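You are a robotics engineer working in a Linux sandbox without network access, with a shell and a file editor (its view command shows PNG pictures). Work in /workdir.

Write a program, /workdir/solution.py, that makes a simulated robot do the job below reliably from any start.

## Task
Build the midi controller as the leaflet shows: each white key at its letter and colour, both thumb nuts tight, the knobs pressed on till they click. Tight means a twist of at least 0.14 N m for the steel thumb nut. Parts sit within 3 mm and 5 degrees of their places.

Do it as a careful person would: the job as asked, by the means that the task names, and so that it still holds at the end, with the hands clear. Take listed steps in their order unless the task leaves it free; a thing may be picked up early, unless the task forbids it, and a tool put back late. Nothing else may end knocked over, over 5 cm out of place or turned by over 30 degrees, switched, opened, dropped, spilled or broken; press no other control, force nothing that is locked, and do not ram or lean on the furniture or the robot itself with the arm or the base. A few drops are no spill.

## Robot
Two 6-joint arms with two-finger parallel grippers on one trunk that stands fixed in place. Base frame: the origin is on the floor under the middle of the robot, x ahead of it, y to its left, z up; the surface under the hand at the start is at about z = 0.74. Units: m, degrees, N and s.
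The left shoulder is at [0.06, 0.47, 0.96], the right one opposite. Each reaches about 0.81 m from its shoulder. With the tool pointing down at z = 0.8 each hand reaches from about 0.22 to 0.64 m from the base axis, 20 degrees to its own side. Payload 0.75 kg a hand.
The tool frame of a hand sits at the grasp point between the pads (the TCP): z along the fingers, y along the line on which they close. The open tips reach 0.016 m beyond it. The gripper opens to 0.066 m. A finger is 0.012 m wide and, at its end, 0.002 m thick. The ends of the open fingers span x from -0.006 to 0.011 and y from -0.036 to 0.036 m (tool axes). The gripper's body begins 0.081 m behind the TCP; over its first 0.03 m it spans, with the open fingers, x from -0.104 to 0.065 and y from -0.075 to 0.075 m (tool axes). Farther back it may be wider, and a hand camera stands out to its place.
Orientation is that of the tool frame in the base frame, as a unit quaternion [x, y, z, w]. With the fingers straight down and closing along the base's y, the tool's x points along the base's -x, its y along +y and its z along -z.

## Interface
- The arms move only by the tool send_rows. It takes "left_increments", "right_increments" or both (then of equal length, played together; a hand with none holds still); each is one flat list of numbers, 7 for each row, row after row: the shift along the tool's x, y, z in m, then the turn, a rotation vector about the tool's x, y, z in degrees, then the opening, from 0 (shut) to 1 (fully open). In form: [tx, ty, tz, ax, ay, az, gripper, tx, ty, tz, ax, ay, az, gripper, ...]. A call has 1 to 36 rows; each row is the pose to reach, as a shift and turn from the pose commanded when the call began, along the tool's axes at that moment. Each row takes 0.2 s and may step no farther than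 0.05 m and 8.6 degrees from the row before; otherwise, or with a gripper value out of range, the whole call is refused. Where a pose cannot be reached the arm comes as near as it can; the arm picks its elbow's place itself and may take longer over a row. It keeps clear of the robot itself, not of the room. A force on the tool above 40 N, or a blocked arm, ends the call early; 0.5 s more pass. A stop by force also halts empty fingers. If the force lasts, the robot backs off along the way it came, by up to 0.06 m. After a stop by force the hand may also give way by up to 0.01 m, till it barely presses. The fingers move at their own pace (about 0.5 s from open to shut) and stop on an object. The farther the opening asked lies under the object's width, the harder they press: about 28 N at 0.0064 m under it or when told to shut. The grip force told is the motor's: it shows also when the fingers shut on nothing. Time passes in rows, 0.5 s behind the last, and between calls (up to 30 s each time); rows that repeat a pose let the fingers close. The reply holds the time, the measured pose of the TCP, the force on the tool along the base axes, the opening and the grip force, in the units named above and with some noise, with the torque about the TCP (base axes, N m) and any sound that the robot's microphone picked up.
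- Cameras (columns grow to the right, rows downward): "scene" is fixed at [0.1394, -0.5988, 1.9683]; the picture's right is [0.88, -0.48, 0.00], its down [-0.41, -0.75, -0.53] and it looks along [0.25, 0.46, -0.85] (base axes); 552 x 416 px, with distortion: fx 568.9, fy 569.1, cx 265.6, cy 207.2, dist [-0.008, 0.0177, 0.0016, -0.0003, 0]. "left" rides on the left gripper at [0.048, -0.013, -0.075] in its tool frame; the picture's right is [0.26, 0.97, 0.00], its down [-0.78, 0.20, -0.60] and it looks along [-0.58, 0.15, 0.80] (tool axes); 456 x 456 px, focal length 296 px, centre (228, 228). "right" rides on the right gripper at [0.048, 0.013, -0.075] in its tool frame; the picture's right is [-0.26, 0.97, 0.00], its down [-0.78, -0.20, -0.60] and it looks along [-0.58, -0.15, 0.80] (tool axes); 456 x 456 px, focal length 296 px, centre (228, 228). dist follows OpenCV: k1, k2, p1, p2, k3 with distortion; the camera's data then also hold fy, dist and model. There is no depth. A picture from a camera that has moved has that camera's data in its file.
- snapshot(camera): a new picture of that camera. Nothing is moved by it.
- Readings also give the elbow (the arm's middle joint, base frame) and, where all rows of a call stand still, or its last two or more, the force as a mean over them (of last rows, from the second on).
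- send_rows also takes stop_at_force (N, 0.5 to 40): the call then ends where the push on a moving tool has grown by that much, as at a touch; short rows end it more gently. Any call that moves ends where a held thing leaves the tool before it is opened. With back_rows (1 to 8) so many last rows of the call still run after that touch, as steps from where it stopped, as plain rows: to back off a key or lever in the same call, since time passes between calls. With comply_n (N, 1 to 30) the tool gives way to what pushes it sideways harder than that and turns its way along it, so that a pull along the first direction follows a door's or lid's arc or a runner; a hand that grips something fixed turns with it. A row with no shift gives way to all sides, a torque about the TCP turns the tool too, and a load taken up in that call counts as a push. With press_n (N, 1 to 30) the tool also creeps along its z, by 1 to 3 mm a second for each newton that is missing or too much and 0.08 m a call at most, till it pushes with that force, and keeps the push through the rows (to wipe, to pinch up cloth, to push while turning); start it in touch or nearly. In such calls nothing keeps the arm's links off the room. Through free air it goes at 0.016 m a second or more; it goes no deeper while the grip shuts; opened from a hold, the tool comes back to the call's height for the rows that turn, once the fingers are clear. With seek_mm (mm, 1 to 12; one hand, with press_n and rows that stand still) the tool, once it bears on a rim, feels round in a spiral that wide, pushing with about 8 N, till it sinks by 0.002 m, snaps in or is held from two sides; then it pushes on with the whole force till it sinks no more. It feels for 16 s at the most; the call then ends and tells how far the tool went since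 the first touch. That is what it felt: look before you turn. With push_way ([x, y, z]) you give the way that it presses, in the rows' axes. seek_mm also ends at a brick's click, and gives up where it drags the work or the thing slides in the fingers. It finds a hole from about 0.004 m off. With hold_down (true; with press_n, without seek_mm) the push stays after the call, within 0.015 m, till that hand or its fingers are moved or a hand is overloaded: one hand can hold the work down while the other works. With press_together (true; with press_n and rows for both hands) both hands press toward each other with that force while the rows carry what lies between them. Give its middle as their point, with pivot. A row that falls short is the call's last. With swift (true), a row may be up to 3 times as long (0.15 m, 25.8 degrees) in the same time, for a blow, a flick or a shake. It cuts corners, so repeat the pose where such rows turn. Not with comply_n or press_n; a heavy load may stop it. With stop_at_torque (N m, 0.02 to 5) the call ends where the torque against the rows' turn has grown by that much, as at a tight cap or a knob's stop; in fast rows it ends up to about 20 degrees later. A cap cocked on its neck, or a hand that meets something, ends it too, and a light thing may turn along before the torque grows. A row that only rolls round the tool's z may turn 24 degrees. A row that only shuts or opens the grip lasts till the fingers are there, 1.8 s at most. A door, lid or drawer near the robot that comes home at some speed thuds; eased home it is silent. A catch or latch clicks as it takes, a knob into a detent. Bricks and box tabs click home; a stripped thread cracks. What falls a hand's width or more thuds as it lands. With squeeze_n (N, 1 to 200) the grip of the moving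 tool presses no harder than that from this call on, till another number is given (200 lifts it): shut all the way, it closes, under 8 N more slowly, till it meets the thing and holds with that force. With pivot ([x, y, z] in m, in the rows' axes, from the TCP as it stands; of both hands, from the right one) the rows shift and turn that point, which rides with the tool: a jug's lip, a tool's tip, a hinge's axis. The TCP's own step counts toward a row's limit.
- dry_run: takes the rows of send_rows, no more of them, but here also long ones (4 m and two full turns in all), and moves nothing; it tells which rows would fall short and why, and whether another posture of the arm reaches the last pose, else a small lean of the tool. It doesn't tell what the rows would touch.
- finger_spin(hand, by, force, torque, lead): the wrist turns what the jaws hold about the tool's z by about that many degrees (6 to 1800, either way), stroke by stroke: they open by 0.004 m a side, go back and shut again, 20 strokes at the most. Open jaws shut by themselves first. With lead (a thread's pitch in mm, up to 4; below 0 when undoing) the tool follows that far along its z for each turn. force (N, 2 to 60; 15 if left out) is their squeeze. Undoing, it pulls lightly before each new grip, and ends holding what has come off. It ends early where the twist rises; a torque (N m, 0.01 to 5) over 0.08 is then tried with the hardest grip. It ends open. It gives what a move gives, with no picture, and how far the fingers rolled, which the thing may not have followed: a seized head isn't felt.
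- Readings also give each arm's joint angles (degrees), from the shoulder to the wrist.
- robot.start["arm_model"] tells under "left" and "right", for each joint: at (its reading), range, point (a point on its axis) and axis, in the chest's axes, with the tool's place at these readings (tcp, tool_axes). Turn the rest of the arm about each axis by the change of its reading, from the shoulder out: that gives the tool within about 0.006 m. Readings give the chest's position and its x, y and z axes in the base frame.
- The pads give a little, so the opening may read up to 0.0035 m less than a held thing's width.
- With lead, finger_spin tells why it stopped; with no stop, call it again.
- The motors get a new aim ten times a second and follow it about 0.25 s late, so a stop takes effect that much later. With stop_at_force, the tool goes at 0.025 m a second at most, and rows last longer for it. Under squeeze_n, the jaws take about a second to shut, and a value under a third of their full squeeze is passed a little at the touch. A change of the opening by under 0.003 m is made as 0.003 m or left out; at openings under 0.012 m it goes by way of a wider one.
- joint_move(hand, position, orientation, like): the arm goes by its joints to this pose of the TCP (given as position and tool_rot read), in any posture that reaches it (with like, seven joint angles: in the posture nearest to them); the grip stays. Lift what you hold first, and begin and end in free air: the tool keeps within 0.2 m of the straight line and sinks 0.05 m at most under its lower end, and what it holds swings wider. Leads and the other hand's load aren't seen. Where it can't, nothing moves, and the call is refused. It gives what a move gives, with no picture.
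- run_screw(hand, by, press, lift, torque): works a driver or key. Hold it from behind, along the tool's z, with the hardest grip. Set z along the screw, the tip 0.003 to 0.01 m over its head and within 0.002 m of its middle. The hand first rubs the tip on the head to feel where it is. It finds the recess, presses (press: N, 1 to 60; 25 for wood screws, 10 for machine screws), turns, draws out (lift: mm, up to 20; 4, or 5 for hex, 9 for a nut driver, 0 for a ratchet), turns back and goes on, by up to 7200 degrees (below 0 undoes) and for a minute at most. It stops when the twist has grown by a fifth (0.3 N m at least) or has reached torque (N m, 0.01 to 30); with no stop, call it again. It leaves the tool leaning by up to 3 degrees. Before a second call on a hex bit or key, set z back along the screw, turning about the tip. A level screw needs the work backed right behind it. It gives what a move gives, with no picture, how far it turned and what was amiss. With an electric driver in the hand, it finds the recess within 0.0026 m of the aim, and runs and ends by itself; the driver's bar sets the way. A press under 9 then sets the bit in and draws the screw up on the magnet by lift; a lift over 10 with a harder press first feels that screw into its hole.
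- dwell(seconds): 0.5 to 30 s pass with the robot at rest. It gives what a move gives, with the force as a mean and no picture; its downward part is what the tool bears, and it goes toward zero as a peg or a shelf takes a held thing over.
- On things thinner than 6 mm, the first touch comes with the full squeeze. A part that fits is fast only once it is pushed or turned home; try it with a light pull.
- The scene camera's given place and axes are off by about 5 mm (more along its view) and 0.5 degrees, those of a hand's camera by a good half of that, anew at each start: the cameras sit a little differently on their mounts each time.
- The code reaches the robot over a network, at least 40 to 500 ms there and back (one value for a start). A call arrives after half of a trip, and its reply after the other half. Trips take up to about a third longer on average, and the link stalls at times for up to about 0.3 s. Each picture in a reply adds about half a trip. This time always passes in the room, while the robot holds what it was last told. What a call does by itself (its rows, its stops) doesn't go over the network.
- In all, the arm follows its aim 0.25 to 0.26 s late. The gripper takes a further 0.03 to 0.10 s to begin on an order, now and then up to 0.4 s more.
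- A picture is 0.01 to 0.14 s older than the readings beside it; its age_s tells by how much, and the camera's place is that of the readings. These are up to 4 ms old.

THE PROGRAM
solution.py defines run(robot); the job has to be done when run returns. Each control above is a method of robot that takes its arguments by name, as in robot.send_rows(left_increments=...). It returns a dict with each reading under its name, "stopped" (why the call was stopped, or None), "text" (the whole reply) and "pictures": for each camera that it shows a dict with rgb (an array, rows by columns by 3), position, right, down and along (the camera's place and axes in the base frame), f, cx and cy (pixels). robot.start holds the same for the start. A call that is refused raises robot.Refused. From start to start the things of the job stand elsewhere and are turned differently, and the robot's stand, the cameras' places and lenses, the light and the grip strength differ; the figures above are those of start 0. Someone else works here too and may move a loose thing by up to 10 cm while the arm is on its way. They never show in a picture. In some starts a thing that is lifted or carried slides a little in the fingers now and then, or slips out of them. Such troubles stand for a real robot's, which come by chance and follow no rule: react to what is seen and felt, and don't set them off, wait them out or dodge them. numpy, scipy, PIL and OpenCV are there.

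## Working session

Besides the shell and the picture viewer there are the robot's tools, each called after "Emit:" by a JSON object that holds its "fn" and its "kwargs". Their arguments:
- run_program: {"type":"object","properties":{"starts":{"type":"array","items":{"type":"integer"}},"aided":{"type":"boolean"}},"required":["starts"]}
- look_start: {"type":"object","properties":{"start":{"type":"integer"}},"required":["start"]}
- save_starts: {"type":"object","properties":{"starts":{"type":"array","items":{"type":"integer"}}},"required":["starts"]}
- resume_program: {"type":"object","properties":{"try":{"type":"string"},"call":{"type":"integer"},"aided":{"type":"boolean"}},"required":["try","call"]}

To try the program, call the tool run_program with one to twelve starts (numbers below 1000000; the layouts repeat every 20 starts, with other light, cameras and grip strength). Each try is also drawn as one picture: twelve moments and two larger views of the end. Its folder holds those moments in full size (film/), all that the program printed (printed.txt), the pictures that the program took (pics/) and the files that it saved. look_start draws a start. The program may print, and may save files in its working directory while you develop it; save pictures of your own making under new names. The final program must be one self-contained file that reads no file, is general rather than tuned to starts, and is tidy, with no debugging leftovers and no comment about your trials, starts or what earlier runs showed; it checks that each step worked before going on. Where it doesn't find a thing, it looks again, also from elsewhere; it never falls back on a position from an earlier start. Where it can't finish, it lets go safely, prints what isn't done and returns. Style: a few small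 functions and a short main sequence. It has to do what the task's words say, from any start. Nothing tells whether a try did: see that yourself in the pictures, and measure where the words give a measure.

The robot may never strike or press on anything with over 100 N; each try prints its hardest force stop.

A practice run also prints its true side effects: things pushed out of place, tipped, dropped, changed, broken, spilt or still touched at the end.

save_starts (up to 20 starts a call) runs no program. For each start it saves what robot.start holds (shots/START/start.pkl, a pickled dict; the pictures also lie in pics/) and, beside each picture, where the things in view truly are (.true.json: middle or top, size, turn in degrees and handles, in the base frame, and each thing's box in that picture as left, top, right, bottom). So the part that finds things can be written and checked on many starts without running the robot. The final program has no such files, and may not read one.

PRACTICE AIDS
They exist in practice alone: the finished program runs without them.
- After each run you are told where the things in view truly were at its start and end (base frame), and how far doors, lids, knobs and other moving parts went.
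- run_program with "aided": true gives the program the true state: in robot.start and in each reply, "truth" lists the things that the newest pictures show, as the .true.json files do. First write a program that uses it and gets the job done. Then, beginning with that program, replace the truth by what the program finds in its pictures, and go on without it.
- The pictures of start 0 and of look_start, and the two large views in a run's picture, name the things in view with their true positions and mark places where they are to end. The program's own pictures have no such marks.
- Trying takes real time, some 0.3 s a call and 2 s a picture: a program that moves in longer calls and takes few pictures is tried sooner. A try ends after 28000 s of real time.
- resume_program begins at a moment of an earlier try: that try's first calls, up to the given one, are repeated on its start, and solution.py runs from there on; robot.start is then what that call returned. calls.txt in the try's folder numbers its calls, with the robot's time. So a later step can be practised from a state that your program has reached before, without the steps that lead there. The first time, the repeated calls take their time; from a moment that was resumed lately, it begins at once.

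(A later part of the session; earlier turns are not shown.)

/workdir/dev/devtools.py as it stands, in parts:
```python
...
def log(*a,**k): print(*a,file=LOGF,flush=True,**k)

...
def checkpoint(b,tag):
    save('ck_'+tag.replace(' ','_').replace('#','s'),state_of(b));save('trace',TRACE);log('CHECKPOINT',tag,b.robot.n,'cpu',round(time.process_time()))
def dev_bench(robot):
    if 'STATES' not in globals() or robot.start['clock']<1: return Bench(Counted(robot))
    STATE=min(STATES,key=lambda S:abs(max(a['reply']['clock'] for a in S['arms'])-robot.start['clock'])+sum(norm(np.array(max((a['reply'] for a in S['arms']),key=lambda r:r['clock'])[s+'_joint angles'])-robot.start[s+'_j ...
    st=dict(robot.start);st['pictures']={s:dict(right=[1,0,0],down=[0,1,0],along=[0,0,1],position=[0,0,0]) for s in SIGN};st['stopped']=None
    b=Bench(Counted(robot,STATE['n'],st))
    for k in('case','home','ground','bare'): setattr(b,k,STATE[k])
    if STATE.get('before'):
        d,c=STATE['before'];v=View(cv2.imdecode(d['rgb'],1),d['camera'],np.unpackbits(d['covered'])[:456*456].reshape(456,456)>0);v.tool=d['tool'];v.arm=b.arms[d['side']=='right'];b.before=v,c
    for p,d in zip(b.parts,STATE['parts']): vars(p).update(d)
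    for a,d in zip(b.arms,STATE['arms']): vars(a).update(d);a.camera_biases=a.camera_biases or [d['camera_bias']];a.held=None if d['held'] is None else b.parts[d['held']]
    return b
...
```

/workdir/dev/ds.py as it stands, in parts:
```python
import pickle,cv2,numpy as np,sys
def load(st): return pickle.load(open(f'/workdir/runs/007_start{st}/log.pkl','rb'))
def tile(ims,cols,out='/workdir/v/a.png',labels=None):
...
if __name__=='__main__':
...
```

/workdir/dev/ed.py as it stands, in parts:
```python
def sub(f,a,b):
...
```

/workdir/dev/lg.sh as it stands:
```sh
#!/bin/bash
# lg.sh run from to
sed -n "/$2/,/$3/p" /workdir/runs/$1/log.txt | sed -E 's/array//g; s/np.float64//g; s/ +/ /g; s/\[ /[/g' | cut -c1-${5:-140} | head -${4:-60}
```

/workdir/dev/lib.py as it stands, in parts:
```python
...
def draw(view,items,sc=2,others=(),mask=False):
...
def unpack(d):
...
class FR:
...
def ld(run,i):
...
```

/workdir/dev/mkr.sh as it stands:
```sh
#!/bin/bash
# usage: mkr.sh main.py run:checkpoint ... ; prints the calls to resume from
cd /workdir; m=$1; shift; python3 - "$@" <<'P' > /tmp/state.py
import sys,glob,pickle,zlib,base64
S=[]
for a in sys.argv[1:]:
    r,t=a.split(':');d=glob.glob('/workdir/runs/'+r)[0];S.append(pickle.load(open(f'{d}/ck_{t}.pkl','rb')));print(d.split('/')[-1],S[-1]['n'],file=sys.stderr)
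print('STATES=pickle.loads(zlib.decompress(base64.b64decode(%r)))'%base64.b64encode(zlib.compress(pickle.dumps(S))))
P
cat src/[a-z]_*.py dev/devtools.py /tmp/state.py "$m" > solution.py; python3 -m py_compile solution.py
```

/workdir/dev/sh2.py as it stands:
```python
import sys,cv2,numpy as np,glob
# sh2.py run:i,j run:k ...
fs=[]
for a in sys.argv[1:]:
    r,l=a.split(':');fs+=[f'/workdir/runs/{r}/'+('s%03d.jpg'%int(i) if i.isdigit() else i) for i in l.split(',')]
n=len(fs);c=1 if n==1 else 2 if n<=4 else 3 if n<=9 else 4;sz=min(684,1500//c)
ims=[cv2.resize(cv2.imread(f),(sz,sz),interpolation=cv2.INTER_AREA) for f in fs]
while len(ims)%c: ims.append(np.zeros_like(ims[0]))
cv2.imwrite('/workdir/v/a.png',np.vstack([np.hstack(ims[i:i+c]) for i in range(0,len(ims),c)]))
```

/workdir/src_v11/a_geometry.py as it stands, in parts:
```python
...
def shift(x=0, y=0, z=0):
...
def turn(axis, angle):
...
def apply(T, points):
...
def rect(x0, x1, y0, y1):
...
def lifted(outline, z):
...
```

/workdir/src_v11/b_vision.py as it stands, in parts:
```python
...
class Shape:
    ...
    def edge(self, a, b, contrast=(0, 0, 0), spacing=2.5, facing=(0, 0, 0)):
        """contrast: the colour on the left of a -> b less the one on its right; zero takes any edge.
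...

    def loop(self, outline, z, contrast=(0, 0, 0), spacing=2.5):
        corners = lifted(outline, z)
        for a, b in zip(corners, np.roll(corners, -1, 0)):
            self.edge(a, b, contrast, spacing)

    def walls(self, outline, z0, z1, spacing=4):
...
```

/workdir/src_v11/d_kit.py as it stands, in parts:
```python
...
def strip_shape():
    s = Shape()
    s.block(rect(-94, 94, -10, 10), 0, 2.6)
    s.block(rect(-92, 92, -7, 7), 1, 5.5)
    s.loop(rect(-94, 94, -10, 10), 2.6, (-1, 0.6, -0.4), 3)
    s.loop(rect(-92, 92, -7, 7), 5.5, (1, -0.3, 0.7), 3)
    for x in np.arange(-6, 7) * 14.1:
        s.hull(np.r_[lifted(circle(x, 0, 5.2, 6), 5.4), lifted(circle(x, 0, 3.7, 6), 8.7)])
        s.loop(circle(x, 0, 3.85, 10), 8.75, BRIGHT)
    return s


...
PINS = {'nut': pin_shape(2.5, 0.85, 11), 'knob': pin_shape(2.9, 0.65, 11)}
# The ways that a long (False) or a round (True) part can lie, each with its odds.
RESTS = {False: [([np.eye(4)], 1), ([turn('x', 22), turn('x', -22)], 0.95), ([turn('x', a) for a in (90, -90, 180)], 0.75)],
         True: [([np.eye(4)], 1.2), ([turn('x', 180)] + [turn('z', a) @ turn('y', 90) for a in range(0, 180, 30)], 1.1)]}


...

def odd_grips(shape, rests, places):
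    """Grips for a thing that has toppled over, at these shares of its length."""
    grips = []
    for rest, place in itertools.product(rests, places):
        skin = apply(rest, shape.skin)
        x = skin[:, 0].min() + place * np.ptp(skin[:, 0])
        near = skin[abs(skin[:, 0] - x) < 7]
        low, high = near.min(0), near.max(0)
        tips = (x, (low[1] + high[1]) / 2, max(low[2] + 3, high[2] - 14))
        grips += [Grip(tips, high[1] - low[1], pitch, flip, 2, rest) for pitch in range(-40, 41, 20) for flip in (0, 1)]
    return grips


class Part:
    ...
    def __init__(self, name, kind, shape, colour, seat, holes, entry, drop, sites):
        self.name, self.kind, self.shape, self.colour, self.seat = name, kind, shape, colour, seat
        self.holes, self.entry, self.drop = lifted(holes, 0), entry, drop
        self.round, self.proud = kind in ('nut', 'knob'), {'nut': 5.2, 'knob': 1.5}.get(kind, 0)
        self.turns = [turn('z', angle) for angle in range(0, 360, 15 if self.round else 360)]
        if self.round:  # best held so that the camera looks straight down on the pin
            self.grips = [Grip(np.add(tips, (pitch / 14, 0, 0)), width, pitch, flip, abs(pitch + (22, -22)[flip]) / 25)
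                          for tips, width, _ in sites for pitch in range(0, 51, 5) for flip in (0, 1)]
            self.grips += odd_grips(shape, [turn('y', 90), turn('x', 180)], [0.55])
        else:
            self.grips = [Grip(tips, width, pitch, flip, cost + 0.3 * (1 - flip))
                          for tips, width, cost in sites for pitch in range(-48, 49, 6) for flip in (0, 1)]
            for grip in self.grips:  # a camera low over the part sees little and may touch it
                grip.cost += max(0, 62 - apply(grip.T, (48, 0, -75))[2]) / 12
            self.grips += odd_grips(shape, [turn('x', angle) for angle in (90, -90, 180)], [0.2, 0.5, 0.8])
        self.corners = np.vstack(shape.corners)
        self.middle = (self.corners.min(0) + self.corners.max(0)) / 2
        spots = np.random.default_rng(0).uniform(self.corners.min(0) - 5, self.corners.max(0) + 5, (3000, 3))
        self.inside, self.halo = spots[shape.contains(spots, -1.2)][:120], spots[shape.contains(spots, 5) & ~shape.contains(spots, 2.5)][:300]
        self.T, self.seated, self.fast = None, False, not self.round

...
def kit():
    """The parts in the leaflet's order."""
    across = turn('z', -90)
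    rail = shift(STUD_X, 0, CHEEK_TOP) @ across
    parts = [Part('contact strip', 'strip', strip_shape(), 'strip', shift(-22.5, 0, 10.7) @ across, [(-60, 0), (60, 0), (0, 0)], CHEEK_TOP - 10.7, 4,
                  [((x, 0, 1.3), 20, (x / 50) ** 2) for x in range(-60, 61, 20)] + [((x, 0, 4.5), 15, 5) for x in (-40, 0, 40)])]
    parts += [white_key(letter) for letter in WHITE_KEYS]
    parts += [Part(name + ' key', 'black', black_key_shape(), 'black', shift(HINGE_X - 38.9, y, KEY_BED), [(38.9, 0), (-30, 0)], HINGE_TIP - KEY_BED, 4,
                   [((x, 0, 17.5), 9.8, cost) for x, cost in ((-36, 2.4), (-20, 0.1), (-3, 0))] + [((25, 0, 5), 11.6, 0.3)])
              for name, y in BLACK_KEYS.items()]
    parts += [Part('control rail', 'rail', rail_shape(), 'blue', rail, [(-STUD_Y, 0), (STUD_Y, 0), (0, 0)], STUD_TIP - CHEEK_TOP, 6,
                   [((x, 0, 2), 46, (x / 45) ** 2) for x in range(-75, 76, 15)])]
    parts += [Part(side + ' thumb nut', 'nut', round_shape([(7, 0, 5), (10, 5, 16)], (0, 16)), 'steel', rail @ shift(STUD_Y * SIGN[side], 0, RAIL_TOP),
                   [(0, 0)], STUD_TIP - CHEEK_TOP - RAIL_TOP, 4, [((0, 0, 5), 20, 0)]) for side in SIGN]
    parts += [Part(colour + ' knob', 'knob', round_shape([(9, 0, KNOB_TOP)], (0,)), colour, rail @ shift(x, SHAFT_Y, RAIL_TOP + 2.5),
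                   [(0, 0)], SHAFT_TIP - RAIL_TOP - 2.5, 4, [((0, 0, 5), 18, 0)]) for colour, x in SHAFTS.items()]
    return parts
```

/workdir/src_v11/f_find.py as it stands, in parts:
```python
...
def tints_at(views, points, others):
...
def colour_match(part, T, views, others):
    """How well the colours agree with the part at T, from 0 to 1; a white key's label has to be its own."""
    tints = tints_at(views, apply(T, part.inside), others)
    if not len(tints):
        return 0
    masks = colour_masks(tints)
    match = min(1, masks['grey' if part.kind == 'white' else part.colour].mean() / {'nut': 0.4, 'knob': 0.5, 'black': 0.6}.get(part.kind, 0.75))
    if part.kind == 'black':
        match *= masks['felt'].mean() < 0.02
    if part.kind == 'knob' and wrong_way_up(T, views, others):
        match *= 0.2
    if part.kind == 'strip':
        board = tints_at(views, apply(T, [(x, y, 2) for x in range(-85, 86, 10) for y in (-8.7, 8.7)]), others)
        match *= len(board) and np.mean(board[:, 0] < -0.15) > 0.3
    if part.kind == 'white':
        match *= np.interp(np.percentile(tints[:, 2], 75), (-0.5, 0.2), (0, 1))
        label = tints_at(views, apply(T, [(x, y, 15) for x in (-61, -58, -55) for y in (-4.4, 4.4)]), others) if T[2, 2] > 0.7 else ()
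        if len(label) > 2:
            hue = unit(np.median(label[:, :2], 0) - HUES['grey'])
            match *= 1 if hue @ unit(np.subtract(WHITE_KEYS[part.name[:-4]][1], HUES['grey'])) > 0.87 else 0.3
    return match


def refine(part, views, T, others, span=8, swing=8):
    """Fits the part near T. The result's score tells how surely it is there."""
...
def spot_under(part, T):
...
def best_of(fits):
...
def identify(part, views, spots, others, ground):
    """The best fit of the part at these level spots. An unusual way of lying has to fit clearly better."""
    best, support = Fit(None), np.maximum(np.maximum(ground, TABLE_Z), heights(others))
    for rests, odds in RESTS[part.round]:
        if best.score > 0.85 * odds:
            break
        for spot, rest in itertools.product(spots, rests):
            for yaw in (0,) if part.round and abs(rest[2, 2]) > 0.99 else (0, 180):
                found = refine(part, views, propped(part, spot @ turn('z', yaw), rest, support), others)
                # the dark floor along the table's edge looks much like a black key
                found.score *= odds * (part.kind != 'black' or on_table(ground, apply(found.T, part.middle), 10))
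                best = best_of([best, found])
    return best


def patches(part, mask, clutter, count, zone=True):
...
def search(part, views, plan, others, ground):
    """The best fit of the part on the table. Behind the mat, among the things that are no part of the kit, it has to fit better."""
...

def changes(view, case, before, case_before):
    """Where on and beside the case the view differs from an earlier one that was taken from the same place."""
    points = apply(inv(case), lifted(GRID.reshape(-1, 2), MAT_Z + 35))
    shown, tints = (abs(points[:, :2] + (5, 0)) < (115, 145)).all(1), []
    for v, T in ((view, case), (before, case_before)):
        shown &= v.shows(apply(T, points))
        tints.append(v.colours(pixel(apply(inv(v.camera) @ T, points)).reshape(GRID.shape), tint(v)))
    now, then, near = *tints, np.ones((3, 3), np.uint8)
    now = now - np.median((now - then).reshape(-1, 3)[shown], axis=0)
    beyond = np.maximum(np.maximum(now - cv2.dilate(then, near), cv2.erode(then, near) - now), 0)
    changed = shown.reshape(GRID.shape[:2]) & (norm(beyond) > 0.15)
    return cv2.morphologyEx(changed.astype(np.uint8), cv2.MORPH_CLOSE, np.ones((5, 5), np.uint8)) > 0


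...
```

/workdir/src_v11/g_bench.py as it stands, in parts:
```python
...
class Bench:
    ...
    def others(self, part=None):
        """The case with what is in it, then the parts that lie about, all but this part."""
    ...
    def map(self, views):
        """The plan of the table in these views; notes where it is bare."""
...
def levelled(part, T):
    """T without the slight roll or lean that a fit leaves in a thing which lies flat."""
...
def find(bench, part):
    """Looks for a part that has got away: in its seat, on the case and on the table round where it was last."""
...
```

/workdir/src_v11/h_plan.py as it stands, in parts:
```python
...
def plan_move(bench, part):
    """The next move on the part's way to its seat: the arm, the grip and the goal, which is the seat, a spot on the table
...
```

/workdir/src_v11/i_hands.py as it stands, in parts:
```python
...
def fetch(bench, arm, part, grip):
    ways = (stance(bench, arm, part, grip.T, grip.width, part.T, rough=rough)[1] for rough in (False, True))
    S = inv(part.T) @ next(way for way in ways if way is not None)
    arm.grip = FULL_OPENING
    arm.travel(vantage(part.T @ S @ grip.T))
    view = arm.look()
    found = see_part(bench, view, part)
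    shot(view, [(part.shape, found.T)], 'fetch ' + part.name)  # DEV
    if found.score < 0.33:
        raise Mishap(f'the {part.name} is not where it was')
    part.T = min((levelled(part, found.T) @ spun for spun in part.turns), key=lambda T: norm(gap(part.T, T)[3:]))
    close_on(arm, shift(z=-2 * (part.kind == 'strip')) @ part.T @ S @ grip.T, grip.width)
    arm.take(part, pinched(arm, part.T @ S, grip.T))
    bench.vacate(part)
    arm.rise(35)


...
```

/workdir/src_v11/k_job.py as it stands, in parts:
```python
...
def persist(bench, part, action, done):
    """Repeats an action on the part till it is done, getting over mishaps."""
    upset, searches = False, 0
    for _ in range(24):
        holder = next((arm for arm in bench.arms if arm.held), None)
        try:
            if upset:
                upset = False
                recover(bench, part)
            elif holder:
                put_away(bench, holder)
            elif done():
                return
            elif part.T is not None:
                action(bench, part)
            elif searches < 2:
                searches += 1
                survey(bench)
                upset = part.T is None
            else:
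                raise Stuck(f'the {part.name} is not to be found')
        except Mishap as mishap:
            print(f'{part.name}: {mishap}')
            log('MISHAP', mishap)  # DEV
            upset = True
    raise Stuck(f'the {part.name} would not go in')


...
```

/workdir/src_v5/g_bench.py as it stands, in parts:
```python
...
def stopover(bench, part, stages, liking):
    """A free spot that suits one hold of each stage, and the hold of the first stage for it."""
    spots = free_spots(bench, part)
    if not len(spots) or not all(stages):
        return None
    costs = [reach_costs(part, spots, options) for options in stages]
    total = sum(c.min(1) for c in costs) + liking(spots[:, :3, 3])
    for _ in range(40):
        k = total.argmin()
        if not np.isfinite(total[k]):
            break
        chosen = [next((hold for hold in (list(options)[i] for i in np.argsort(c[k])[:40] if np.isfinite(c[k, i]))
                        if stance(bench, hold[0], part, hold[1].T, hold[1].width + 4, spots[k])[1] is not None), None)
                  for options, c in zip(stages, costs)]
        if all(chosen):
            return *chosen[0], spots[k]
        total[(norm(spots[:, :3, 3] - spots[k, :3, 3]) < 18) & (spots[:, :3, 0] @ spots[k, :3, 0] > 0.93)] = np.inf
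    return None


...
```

View /workdir/v/a.png

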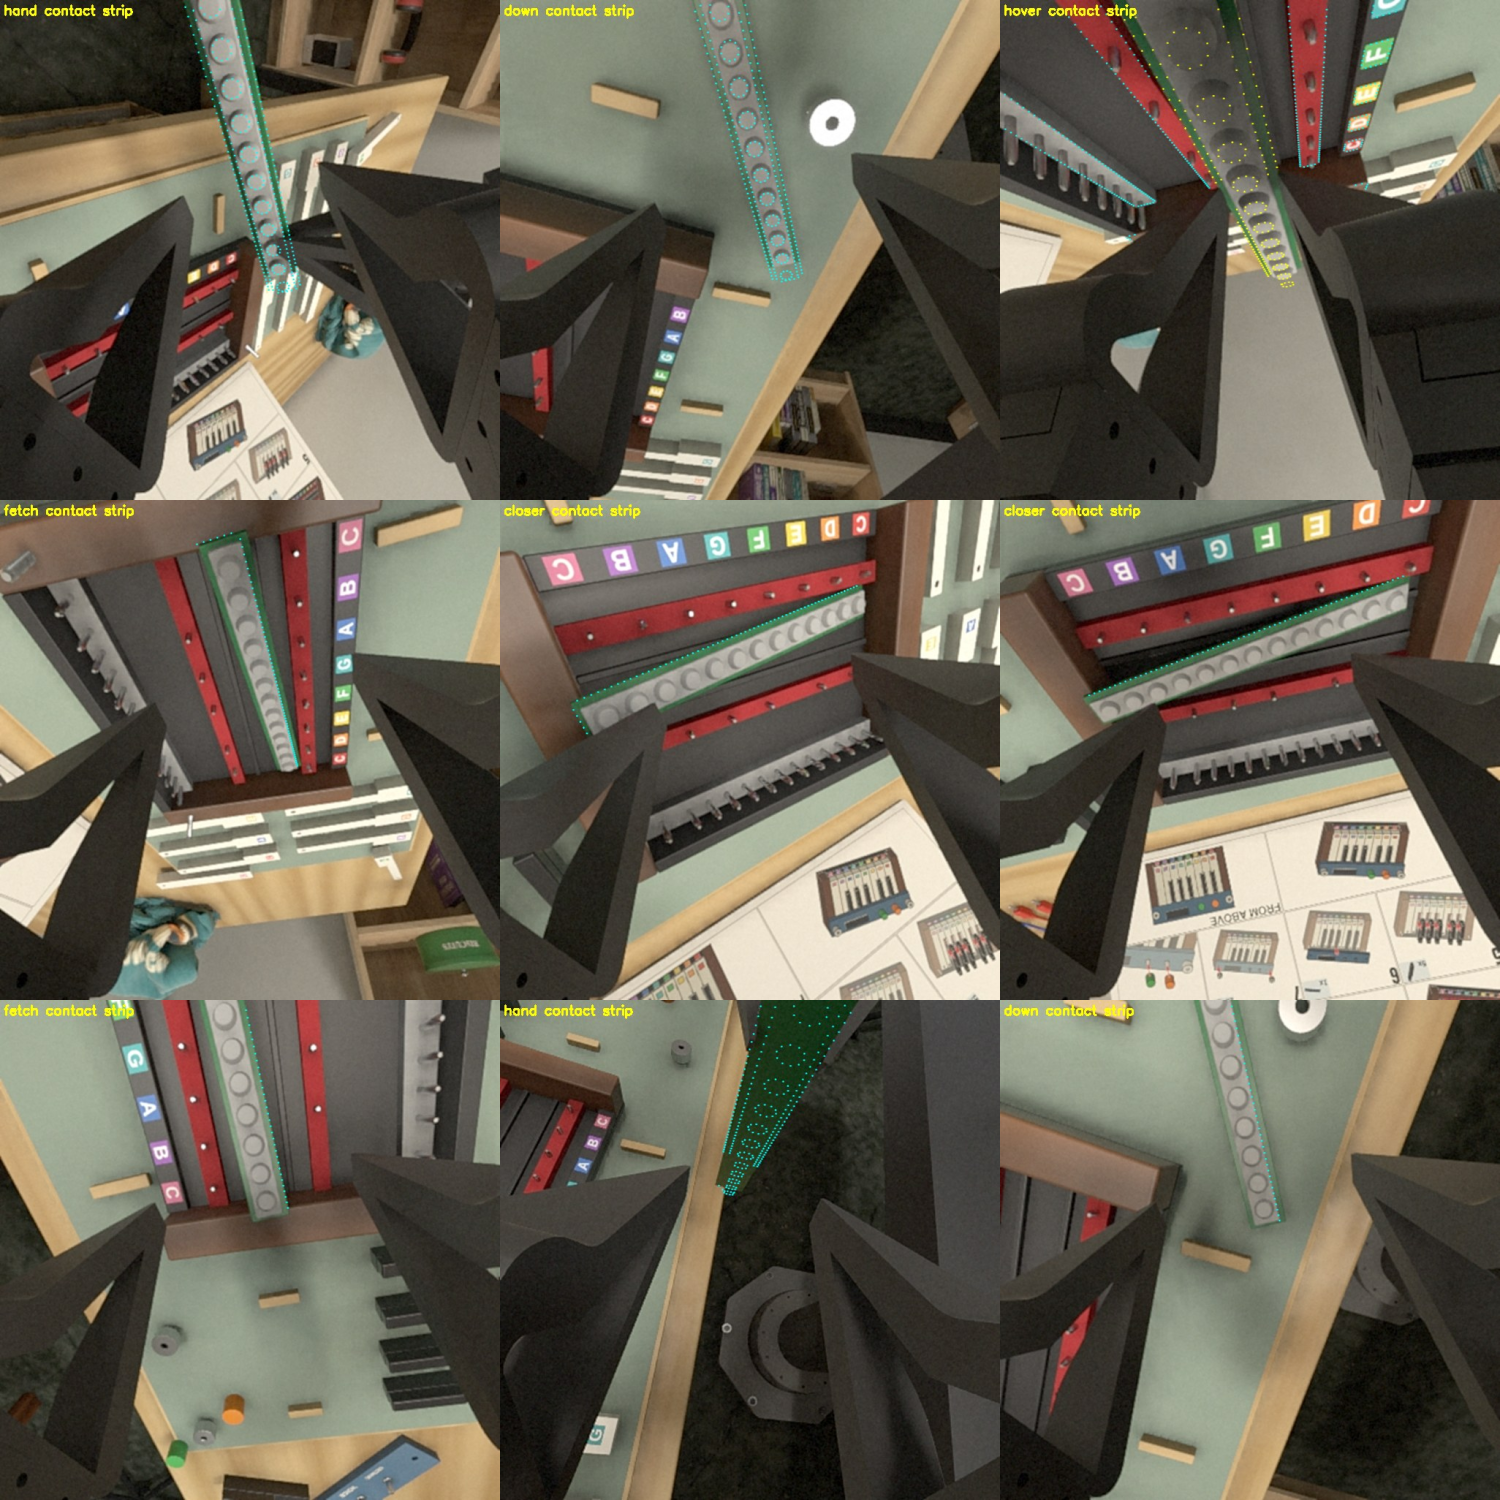

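```bash
cd /workdir; cat dev/ed.py; cat > /tmp/e.py <<'E'
from ed import *
sub('b','''    def loop(self, outline, z, contrast=(0, 0, 0), spacing=2.5):
        corners = lifted(outline, z)
        for a, b in zip(corners, np.roll(corners, -1, 0)):
            self.edge(a, b, contrast, spacing)
''','''    def loop(self, outline, z, contrast=(0, 0, 0), spacing=2.5, facing=(0, 0, 0)):
        corners = lifted(outline, z)
        for a, b in zip(corners, np.roll(corners, -1, 0)):
            self.edge(a, b, contrast, spacing, facing)
''')
sub('d','''    s.loop(rect(-94, 94, -10, 10), 2.6, (-1, 0.6, -0.4), 3)
''','''    s.loop(rect(-94, 94, -10, 10), 0, facing=(0, 0, -1))
    s.loop(rect(-94, 94, -10, 10), 2.6, (-1, 0.6, -0.4), 3)
''')
sub('d','[((x, 0, 1.3), 20, (x / 50) ** 2) for x in range(-60, 61, 20)] + [((x, 0, 4.5), 15, 5) for x in (-40, 0, 40)]','[((x, 0, 2.3), 20, (x / 50) ** 2) for x in range(-60, 61, 20)] + [((x, 0, 5.5), 15.7, 5) for x in (-40, 0, 40)]')
sub('i',"shift(z=-2 * (part.kind == 'strip'))","shift(z=-3 * (part.kind == 'strip'))")
sub('f','''        board = tints_at(views, apply(T, [(x, y, 2) for x in range(-85, 86, 10) for y in (-8.7, 8.7)]), others)
        match *= len(board) and np.mean(board[:, 0] < -0.15) > 0.3
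''','''        board = tints_at(views, apply(T, [(x, y, 2) for x in range(-85, 86, 10) for y in (-8.7, 8.7)]), others)
        match *= len(board) and np.mean(board[:, 0] < -0.15) > 0.3
        match *= abs(T[2, 2]) < 0.85 or (np.mean(tints[:, 0] < -0.15) > 0.6) == (T[2, 2] < 0)  # green below, grey on top
''')
sub('k','for _ in range(24):','for _ in range(40):')
E
dev/py /tmp/e.py
cat > /tmp/a.py <<'E'
from lib import *
def bench_state(D):
    b=Bench(FR())
    for k in('case','home','ground','bare'): setattr(b,k,D[k])
    for p,d in zip(b.parts,D['parts']): vars(p).update(d)
    for a,d in zip(b.arms,D['arms']): vars(a).update(d);a.held=None
    return b
ims=[]
for n,sh in((216,(8,9)),(240,(11,12)),(310,(13,14)),(334,(16,17)),(359,(19,20)),(435,(22,23)),(520,(29,30)),(535,(32,33)),(582,(37,38))):
    F=pickle.load(open(f'/workdir/runs/031_start86/find{n}.pkl','rb'));b=bench_state(F['state']);part=b.parts[0]
    views=[unpack(v) for v in F['views']];before=unpack(F['before'])
    ch=changes(views[0],b.case,before,F['case_before']);spots=patches(part,ch,ch,2)
    if part.T is not None: spots.append(spot_under(part,part.T))
    o=b.others(part)
    fits=[search(part,views,b.map(views),o,b.ground),identify(part,views,spots,o,b.ground)]
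    print(n,[(round(f.score,2),None if f.T is None else (f.T[:3,3].round(),f.T[:3,2])) for f in fits])
    part.T=best_of(fits).T
    vs=[ld('031_start86',i)[1] for i in sh]
    spots=[spot_under(part,part.T)@shift(x) for x in (0,-15,15)]
    f=best_of([refine(part,vs,part.T,o),identify(part,vs,spots,o,b.ground)])
    print('   closer',round(f.score,2),round(f.share,2),int(f.count),f.T[:3,3],f.T[:3,2])
    ims.append(cv2.resize(draw(vs[0],[(part.shape,f.T)]),(500,500),interpolation=cv2.INTER_AREA))
cv2.imwrite('/workdir/v/a.png',np.vstack([np.hstack(ims[i:i+3]) for i in (0,3,6)])[...,::-1])
E
dev/py /tmp/a.py
```

```text
def sub(f,a,b):
    f='/workdir/src/'+[x for x in __import__('os').listdir('/workdir/src') if x.startswith(f+'_')][0] if len(f)==1 else f
    s=open(f).read(); assert s.count(a)==1,(f,s.count(a),a); open(f,'w').write(s.replace(a,b))
def between(f,a,z,b):
    f='/workdir/src/'+[x for x in __import__('os').listdir('/workdir/src') if x.startswith(f+'_')][0]
    s=open(f).read(); i=s.index(a); j=s.index(z,i+1) if z else len(s); open(f,'w').write(s[:i]+b+s[j:])
216 [(np.float64(0.67), (array([ 470., -184.,  758.]), array([ 0.35,  0.34, -0.88]))), (np.float64(0.13), (array([ 409., -119.,  760.]), array([ 0.66,  0.63, -0.42])))]
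   closer 0.91 0.91 338 [ 472.87 -186.04  755.42] [ 0.22  0.23 -0.95]
240 [(np.float64(0.33), (array([ 468., -183.,  743.]), array([-0.7 , -0.67,  0.23]))), (np.float64(0.34), (array([ 468., -183.,  743.]), array([-0.7 , -0.67,  0.23])))]
   closer 0.4 0.67 181 [ 477.56 -192.54  754.01] [-0.72 -0.69  0.02]
310 [(np.float64(0.63), (array([ 421., -144.,  756.]), array([ 0.5 ,  0.55, -0.67]))), (np.float64(0.52), (array([ 422., -145.,  755.]), array([ 0.49,  0.56, -0.67])))]
   closer 0.87 0.87 363 [ 420.12 -143.55  758.71] [ 0.5   0.57 -0.65]
334 [(np.float64(0.63), (array([ 421., -144.,  758.]), array([ 0.5 ,  0.56, -0.66]))), (np.float64(0.63), (array([ 421., -144.,  758.]), array([ 0.49,  0.56, -0.66])))]
   closer 0.86 0.86 364 [ 420.05 -143.02  758.7 ] [ 0.5   0.57 -0.65]
359 [(np.float64(0.63), (array([ 422., -141.,  758.]), array([ 0.5 ,  0.56, -0.66]))), (np.float64(0.37), (array([ 425., -140.,  746.]), array([-0.2 , -0.23, -0.95])))]
   closer 0.87 0.87 364 [ 421.75 -141.29  758.31] [ 0.5   0.56 -0.66]
435 [(0.0, None), (np.float64(0.38), (array([ 413., -124.,  758.]), array([ 0.67,  0.69, -0.26])))]
   closer 0.37 0.37 365 [ 418.31 -134.11  758.45] [ 0.52  0.55 -0.65]
520 [(0.0, None), (np.float64(0.59), (array([519., -26., 775.]), array([-0.03,  0.14,  0.99])))]
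   closer 0.6 0.6 414 [517.73 -26.12 776.8 ] [-0.02  0.15  0.99]
535 [(0.0, None), (np.float64(0.62), (array([518., -26., 776.]), array([-0.03,  0.15,  0.99])))]
   closer 0.59 0.59 408 [518.2  -25.98 775.69] [-0.03  0.14  0.99]
582 [(np.float64(0.74), (array([ 450., -198.,  747.]), array([0.01, 0.01, 1.  ]))), (np.float64(0.74), (array([ 450., -198.,  747.]), array([0.01, 0.01, 1.  ])))]
   closer 0.81 0.81 506 [ 443.38 -185.77  748.4 ] [-0.01 -0.    1.  ]
```

View /workdir/v/a.png

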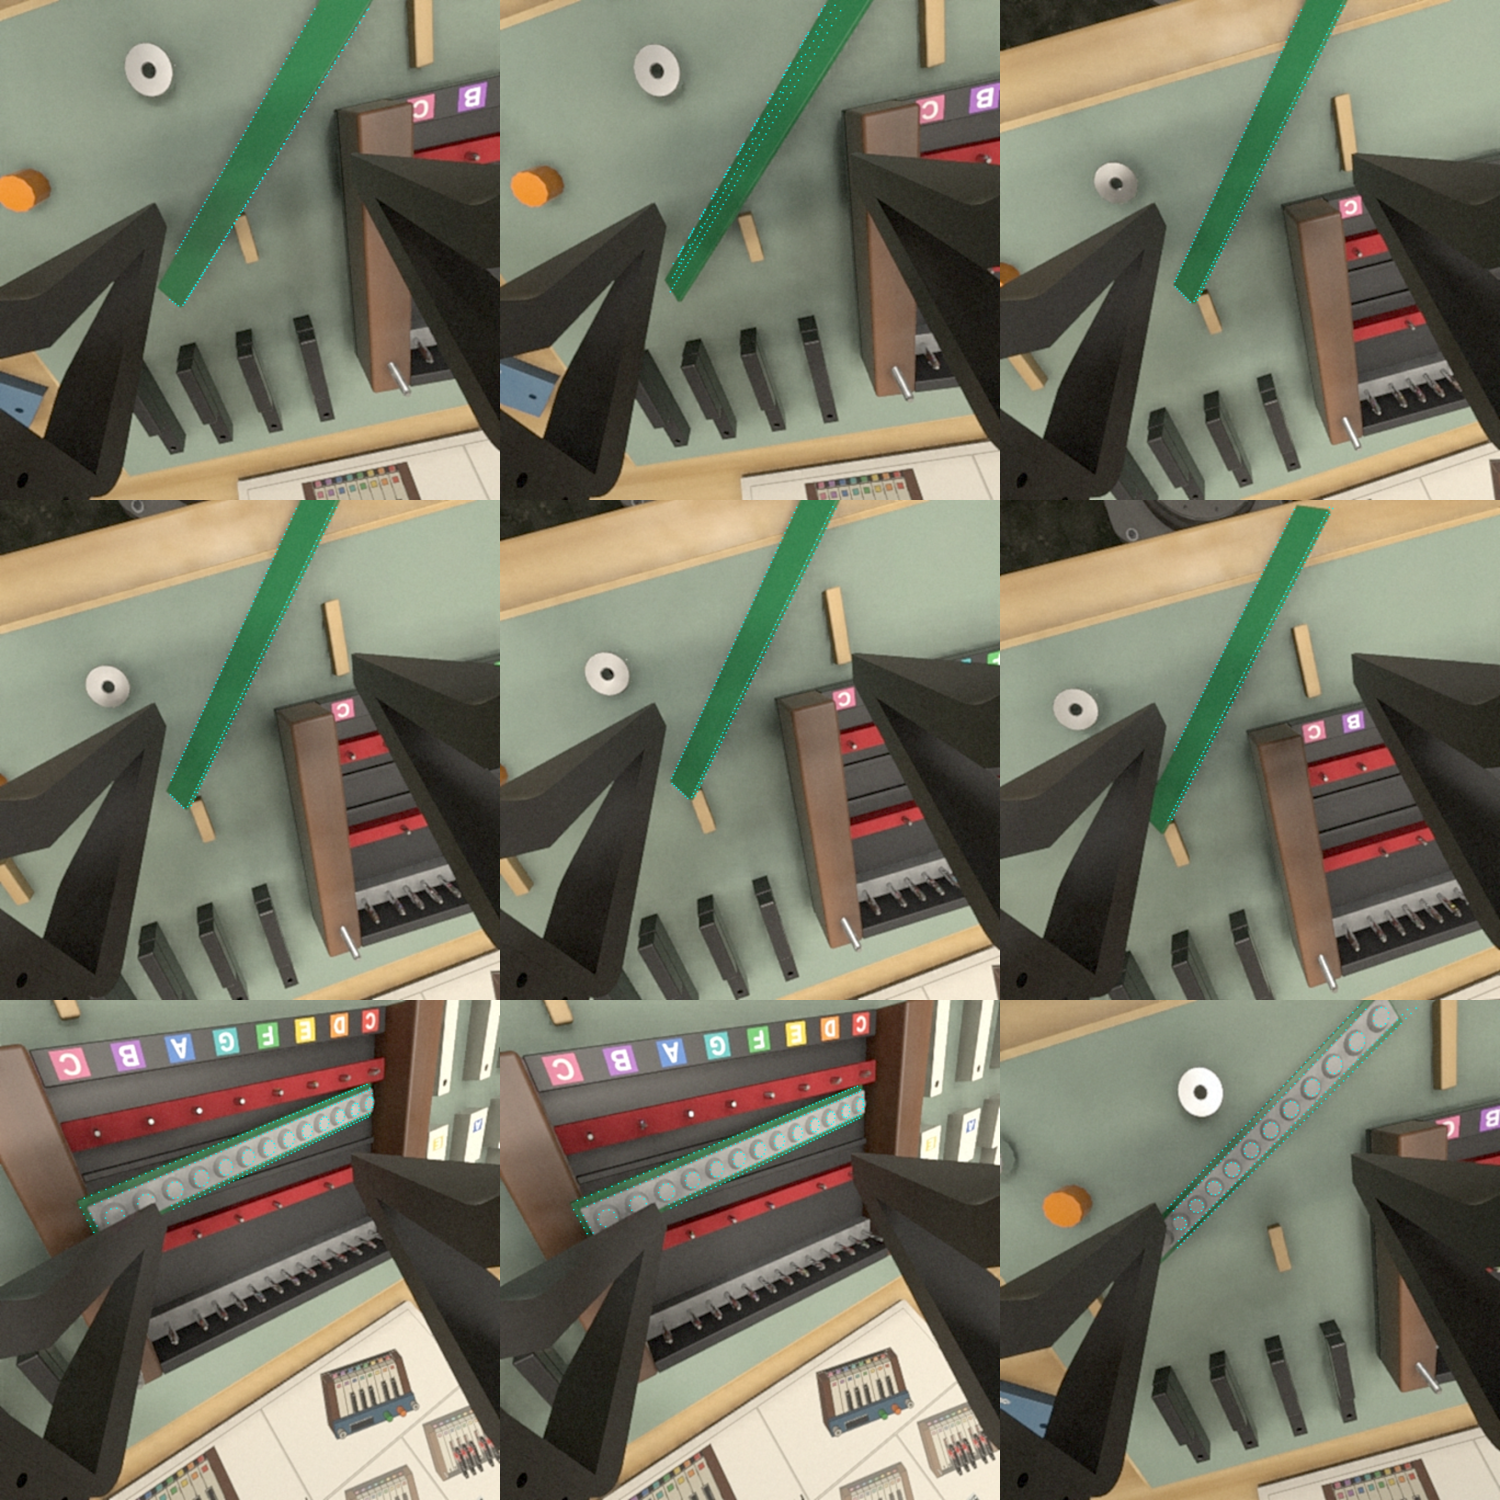

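```bash
cd /workdir; cat > /tmp/e.py <<'E'
from ed import *
sub('d','''# The ways that a long (False) or a round (True) part can lie, each with its odds.
RESTS = {False: [([np.eye(4)], 1), ([turn('x', 22), turn('x', -22)], 0.95), ([turn('x', a) for a in (90, -90, 180)], 0.75)],
         True: [([np.eye(4)], 1.2), ([turn('x', 180)] + [turn('z', a) @ turn('y', 90) for a in range(0, 180, 30)], 1.1)]}
''','''# The ways that parts can lie, each with its odds. The strip can also rest on its board's edge and its domes.
LONG_RESTS = [([np.eye(4)], 1), ([turn('x', 22), turn('x', -22)], 0.95), ([turn('x', a) for a in (90, -90, 180)], 0.75)]
ROUND_RESTS = [([np.eye(4)], 1.2), ([turn('x', 180)] + [turn('z', a) @ turn('y', 90) for a in range(0, 180, 30)], 1.1)]
RESTS = {'nut': ROUND_RESTS, 'knob': ROUND_RESTS, 'strip': LONG_RESTS + [([turn('x', 133), turn('x', -133)], 0.75)]}
''')
sub('f','RESTS[part.round]','RESTS.get(part.kind, LONG_RESTS)')
sub('d','''            self.grips += odd_grips(shape, [turn('x', angle) for angle in (90, -90, 180)], [0.2, 0.5, 0.8])
''','''            self.grips += odd_grips(shape, [turn('x', 90), turn('x', -90)], [0.2, 0.5, 0.8])
            self.grips += odd_grips(shape, [turn('x', 180)], [0.2, 0.5, 0.8], 6 if kind == 'strip' else 2)  # a flat thing rolls in the jaws
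''')
sub('d','def odd_grips(shape, rests, places):','def odd_grips(shape, rests, places, cost=2):')
sub('d','pitch, flip, 2, rest) for pitch','pitch, flip, cost, rest) for pitch')
E
dev/py /tmp/e.py; cat >> /tmp/a.py <<'E'
E
sed -i "s/    ims.append(cv2.resize(draw/    part.T=levelled(part,f.T);m=plan_move(b,part);print('   move',m and (m[0].side,m[1].tips,m[1].width,m[1].pitch,m[2] if isinstance(m[2],str) else 'spot'))\n    ims.append(cv2.resize(draw/" /tmp/a.py; dev/py /tmp/a.py | sed -E 's/array//g; s/np.float64//g; s/ +/ /g'
python3 - <<'E'
import pickle
for n in (216,310):
    F=pickle.load(open(f'/workdir/runs/031_start86/find{n}.pkl','rb'));pickle.dump(F['state'],open(f'/workdir/runs/031_start86/ck_f{n}.pkl','wb'))
E
cat > dev/m9.py <<'E'
import traceback
def run(robot):
    b=dev_bench(robot);log('start')
    try:
        p=b.parts[0];find(b,p)
        persist(b,p,advance,lambda:p.seated and p.fast);checkpoint(b,p.name)
    except Exception as e:
        print(traceback.format_exc()[-300:]);log(traceback.format_exc())
    print(sum(p.seated and p.fast for p in b.parts),'of 19',b.robot.n)
E
dev/mkr.sh dev/m9.py 031_start86:f216 031_start86:f310
```

```text
216 [((0.67), (([ 470., -184., 758.]), ([ 0.35, 0.34, -0.88]))), ((0.13), (([ 409., -119., 760.]), ([ 0.66, 0.63, -0.42])))]
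 closer 0.91 0.91 338 [ 472.87 -186.04 755.42] [ 0.22 0.23 -0.95]
 move ('right', ((56.400000000000006), (0.0), (-5.699999999999999)), (20.0), -20, 'hand')
240 [((0.64), (([ 468., -186., 757.]), ([ 0.53, 0.5 , -0.68]))), ((0.63), (([ 468., -186., 757.]), ([ 0.53, 0.5 , -0.68])))]
 closer 0.85 0.85 291 [ 467.15 -184.61 760.14] [ 0.53 0.52 -0.67]
 move ('right', ((0.0), (-4.35), (-4.0)), (8.7), 0, 'hand')
310 [((0.63), (([ 421., -144., 756.]), ([ 0.5 , 0.55, -0.67]))), ((0.63), (([ 421., -144., 756.]), ([ 0.49, 0.54, -0.68])))]
 closer 0.87 0.87 363 [ 420.12 -143.55 758.71] [ 0.5 0.57 -0.65]
 move ('right', ((-56.4), (-4.35), (-4.0)), (8.7), 0, 'hand')
334 [((0.63), (([ 421., -144., 759.]), ([ 0.48, 0.56, -0.68]))), ((0.63), (([ 421., -144., 758.]), ([ 0.49, 0.56, -0.66])))]
 closer 0.86 0.86 364 [ 420.08 -143.03 758.74] [ 0.5 0.57 -0.65]
 move ('right', ((-56.4), (-4.35), (-4.0)), (8.7), 0, 'hand')
359 [((0.63), (([ 422., -141., 758.]), ([ 0.48, 0.55, -0.68]))), ((0.64), (([ 422., -141., 758.]), ([ 0.48, 0.55, -0.68])))]
 closer 0.87 0.87 363 [ 421.75 -141.29 758.32] [ 0.5 0.56 -0.66]
 move ('right', ((-56.4), (-4.35), (-4.0)), (8.7), 0, 'hand')
435 [(0.0, None), ((0.38), (([ 413., -124., 758.]), ([ 0.67, 0.69, -0.26])))]
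 closer 0.65 0.86 390 [ 424.11 -139.52 758.02] [ 0.52 0.55 -0.66]
 move ('right', ((-56.4), (-4.35), (-4.0)), (8.7), 0, 'hand')
520 [(0.0, None), ((0.59), (([519., -26., 775.]), ([-0.03, 0.14, 0.99])))]
 closer 0.6 0.6 414 [517.73 -26.12 776.8 ] [-0.02 0.15 0.99]
 move ('right', (20, 0, 2.3), 20, -30, 'seat')
535 [(0.0, None), ((0.62), (([518., -26., 776.]), ([-0.03, 0.15, 0.99])))]
 closer 0.59 0.59 408 [518.2 -25.98 775.69] [-0.03 0.14 0.99]
 move ('right', (20, 0, 2.3), 20, -30, 'seat')
582 [((0.74), (([ 450., -198., 747.]), ([0.01, 0.01, 1. ]))), ((0.74), (([ 450., -198., 747.]), ([0.01, 0.01, 1. ])))]
 closer 0.81 0.81 506 [ 443.38 -185.77 748.4 ] [-0.01 -0. 1. ]
 move ('right', (20, 0, 2.3), 20, -24, 'seat')
031_start86 216
031_start86 310
```

Emit:
{"fn": "resume_program", "kwargs": {"try": "031_start86", "call": 216}}

```text
start 86: the program ran to its end; ended at 379 s after 6 calls; force stops 0; side effects: none; picture: runs/032_start86/film.png
truly, at the start (base frame, m): contact strip middle [0.5, -0.25, 0.762], turned -90.0 degrees; low c key middle [0.617, 0.253, 0.756], turned -90.0 degrees; black key middle [0.615, -0.17, 0.761], turned -90.0 degrees; d key middle [0.452, 0.201, 0.756], turned -90.0 degrees; black key middle [0.615, -0.211, 0.761], turned -90.0 degrees; e key middle [0.617, 0.149, 0.756], turned -90.0 degrees; f key middle [0.398, 0.364, 0.754], turned 13.0 degrees; black key middle [0.615, -0.252, 0.761], turned -90.0 degrees; g key middle [0.452, 0.149, 0.756], turned -90.0 degrees; black key middle [0.615, -0.293, 0.761], turned -90.0 degrees; a key middle [0.617, 0.201, 0.756], turned -90.0 degrees; black key middle [0.437, -0.432, 0.752], turned -109.0 degrees; b key middle [0.452, 0.253, 0.756], turned -90.0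 degrees; high c key middle [0.665, 0.299, 0.756], turned -92.0 degrees; control rail middle [0.443, -0.042, 0.767], turned 88.0 degrees; steel thumb nut middle [0.406, -0.208, 0.757], turned 68.0 degrees
truly, at the end (base frame, m): contact strip middle [0.46, -0.177, 0.755], turned -47.0 degrees; low c key middle [0.617, 0.253, 0.756], turned -90.0 degrees; black key middle [0.615, -0.17, 0.761], turned -90.0 degrees; d key middle [0.452, 0.201, 0.756], turned -90.0 degrees; black key middle [0.615, -0.211, 0.761], turned -90.0 degrees; e key middle [0.617, 0.149, 0.756], turned -90.0 degrees; f key middle [0.398, 0.364, 0.754], turned 13.0 degrees; black key middle [0.615, -0.252, 0.761], turned -90.0 degrees; g key middle [0.452, 0.149, 0.756], turned -90.0 degrees; black key middle [0.615, -0.293, 0.761], turned -90.0 degrees; a key middle [0.617, 0.201, 0.756], turned -90.0 degrees; black key middle [0.437, -0.432, 0.752], turned -109.0 degrees; b key middle [0.452, 0.253, 0.756], turned -90.0 degrees; high c key middle [0.665, 0.299, 0.756], turned -92.0 degrees; control rail middle [0.515, -0.472, 0.751], turned -136.0 degrees; steel thumb nut middle [0.406, -0.208, 0.757], turned 68.0 degrees
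b.astype(np.uint8),camera=v.camera,covered=np.packbits(v.covered),q=v.q,tool=v.tool,side=v.arm.side,mat=v.arm.mat_colour,mount=v.arm.mount)
                                                                                                         ^^^
AttributeError: 'View' object has no attribute 'q'

0 of 19 222
```

```bash
cd /workdir; sed -i "s/v.tool=d\['tool'\];v.arm=b.arms/v.tool=d['tool'];v.q=d['q'];v.arm=b.arms/" dev/devtools.py; dev/mkr.sh dev/m9.py 031_start86:f216 031_start86:f310
```

```text
031_start86 216
031_start86 310
```

Emit:
{"fn": "resume_program", "kwargs": {"try": "031_start86", "call": 216}}

```text
start 86: the program ran to its end; ended at 625 s after 163 calls; force stops 0; side effects: none; picture: runs/033_start86/film.png
truly, at the start (base frame, m): contact strip middle [0.5, -0.25, 0.762], turned -90.0 degrees; low c key middle [0.617, 0.253, 0.756], turned -90.0 degrees; black key middle [0.615, -0.17, 0.761], turned -90.0 degrees; d key middle [0.452, 0.201, 0.756], turned -90.0 degrees; black key middle [0.615, -0.211, 0.761], turned -90.0 degrees; e key middle [0.617, 0.149, 0.756], turned -90.0 degrees; f key middle [0.398, 0.364, 0.754], turned 13.0 degrees; black key middle [0.615, -0.252, 0.761], turned -90.0 degrees; g key middle [0.452, 0.149, 0.756], turned -90.0 degrees; black key middle [0.615, -0.293, 0.761], turned -90.0 degrees; a key middle [0.617, 0.201, 0.756], turned -90.0 degrees; black key middle [0.437, -0.432, 0.752], turned -109.0 degrees; b key middle [0.452, 0.253, 0.756], turned -90.0 degrees; high c key middle [0.665, 0.299, 0.756], turned -92.0 degrees; control rail middle [0.443, -0.042, 0.767], turned 88.0 degrees; steel thumb nut middle [0.406, -0.208, 0.757], turned 68.0 degrees
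truly, at the end (base frame, m): contact strip middle [0.516, -0.016, 0.764], turned 86.0 degrees; low c key middle [0.617, 0.253, 0.756], turned -90.0 degrees; black key middle [0.615, -0.17, 0.761], turned -90.0 degrees; d key middle [0.452, 0.201, 0.756], turned -90.0 degrees; black key middle [0.615, -0.211, 0.761], turned -90.0 degrees; e key middle [0.617, 0.149, 0.756], turned -90.0 degrees; f key middle [0.398, 0.364, 0.754], turned 13.0 degrees; black key middle [0.615, -0.252, 0.761], turned -90.0 degrees; g key middle [0.452, 0.149, 0.756], turned -90.0 degrees; black key middle [0.615, -0.293, 0.761], turned -90.0 degrees; a key middle [0.617, 0.201, 0.756], turned -90.0 degrees; black key middle [0.437, -0.432, 0.752], turned -109.0 degrees; b key middle [0.452, 0.253, 0.756], turned -90.0 degrees; high c key middle [0.665, 0.299, 0.756], turned -92.0 degrees; control rail middle [0.515, -0.472, 0.751], turned -136.0 degrees; steel thumb nut middle [0.406, -0.208, 0.757], turned 68.0 degrees
contact strip: the fingers missed
1 of 19 379
```

```bash
cd /workdir; dev/lg.sh 033_start86 "start" "NEVERMORE" 70 150 | grep -v -E "^ (case|shot|sink|seat|miss)|^settle"; python3 dev/sh2.py 031_start49:film.png 2>/dev/null; python3 - <<'E'
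import cv2
im=cv2.imread('/workdir/runs/031_start49/film.png');print(im.shape)
E
ls runs/031_start49/film
```

```text
start
find contact strip [((0.67), ([470., -184., 758.])), ((0.15), ([411., -122., 762.])), ((0.0), ([526., -20., 761.]))] 3
closer contact strip False 0.89 [469.93 -184.18 759.01] [0.33 0.33 -0.88]
MOVE contact strip right [-56.4 0. -5.7] 20 1 hand t 394.4
 part contact strip 0.88 0.88 108 [0.33 0.65 -2.51 4.25 0.38 0.03]
 grip 18.6 [0.83 1.99 -0.26 -0.37 0.04 -0.38]
 held 0.65 59 [-1.21 0.13 3.77 0.03 -4.1 -0.11] w 18.6
 handover 0.4 100 [0.37 4.56 -0.78 0.02 -0.32 -0.31]
 grip 10.3 [-1.59 -1.75 -0.62 0.28 -0.38 -0.11]
MISHAP the fingers missed
 held 0.63 58 [-0.78 0.08 0.71 0.1 0.48 -0.13] w 18.6
 part contact strip 0.9 0.9 124 [-2.11 -2.22 7.58 -0.08 2.08 0.61]
MOVE contact strip right [56.4 0. -5.7] -20 0 hand t 476.7
 part contact strip 0.75 0.75 114 [2.9 0.88 -3.93 -0.59 -0.89 -0.22]
 grip 18.4 [1.24 0.11 -0.74 -0.16 0.26 0.15]
 held 0.7 60 [0.14 -0.22 -1.21 0.22 1.07 -0.26] w 18.4
 handover 0.51 107 [-0.46 -0.12 -2.95 -0.49 -0.19 0.6 ]
 grip 16.5 [-1.09 1.72 0.24 -0.34 -0.5 0.19]
 held 0.32 51 [0. -0. 0. 0. 0. 0.] w 16.5
 part contact strip 0.85 0.85 216 [-1.8 1.53 -0.28 0.45 0.28 -0.12]
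MOVE contact strip left [-40. 0. 2.3] 24 1 seat t 551.2
 part contact strip 0.91 0.91 236 [2.18 0.45 -0.51 0.29 0.24 -0.09]
 grip 18.9 [2.41 -1.47 -1.08 0.31 0.6 -0.08]
 held 0.52 106 [1.7 0.32 -0.08 -0.32 0.65 0.31] w 18.9
 held 0.5 99 [1.69 0.33 0. -0.23 0.45 0.25] w 18.9
 held 0.46 95 [1.81 0.28 -0.16 -0.27 0.03 0.26] w 18.9
 end [-1.73 -0.4 0.84 -1.97 -0.39 0.15 -1.85 -0.39 0.49] drop 2.6354892051613668
 trim [-0.1 -0.27 0.66 -0.5 -0.24 -0.59 -0.3 -0.26 0.03] [-10.7 7.7 1.4]
CHECKPOINT contact strip 379 cpu 45
(1000, 1280, 3)
00_0s.png
01_52s.png
02_104s.png
03_250s.png
04_394s.png
05_605s.png
06_832s.png
07_1033s.png
08_1272s.png
09_1735s.png
10_2133s.png
11_2504s.png
```

```bash
cd /workdir; ls dev/*.py | tr '\n' ' '; cat > dev/ends.py <<'E'
import sys,glob,cv2,numpy as np
ims=[]
for d in sorted(glob.glob(f'/workdir/runs/{sys.argv[1]}_*')):
    im=cv2.imread(d+'/film.png');im=im[520:1000,(0 if len(sys.argv)<3 else 640):][:, :640]
    im=cv2.resize(im,(500,375),interpolation=cv2.INTER_AREA);cv2.putText(im,d.split('_')[-1],(5,365),0,0.7,(0,255,255),2);ims.append(im)
while len(ims)%3: ims.append(ims[0]*0)
cv2.imwrite('/workdir/v/a.png',np.vstack([np.hstack(ims[i:i+3]) for i in range(0,len(ims),3)]))
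E
python3 dev/ends.py 031 r
```

```text
dev/a1.py dev/a2.py dev/a3.py dev/a4.py dev/a5.py dev/a6.py dev/b1.py dev/b2.py dev/b3.py dev/b4.py dev/b5.py dev/b6.py dev/b7.py dev/b8.py dev/b9.py dev/base.py dev/c1.py dev/c2.py dev/c3.py dev/c4.py dev/c5.py dev/c6.py dev/c7.py dev/c8.py dev/casem.py dev/d1.py dev/d2.py dev/d3.py dev/d4.py dev/d5.py dev/d6.py dev/devtools.py dev/ds.py dev/e1.py dev/e2.py dev/e3.py dev/e4.py dev/e5.py dev/e6.py dev/ed.py dev/exp.py dev/f1.py dev/f2.py dev/fake.py dev/jm.py dev/k1.py dev/k2.py dev/k3.py dev/k4.py dev/k5.py dev/k6.py dev/k7.py dev/kin.py dev/lib.py dev/m1.py dev/m2.py dev/m3.py dev/m4.py dev/m5.py dev/m6.py dev/m7.py dev/m9.py dev/mont.py dev/p1.py dev/plot.py dev/q1.py dev/q2.py dev/res.py dev/s1.py dev/s2.py dev/s3.py dev/sh.py dev/sh2.py dev/sk.py dev/st.py dev/state.py dev/state1.py dev/state2.py dev/t1.py dev/t10.py dev/t2.py dev/t3.py dev/t4.py dev/t5.py dev/t6.py dev/t7.py dev/t8.py dev/t9.py dev/undef.py dev/x1.py dev/x2.py dev/x3.py dev/x4.py dev/x5.py dev/x6.py dev/x7.py dev/x8.py dev/x9.py 
```

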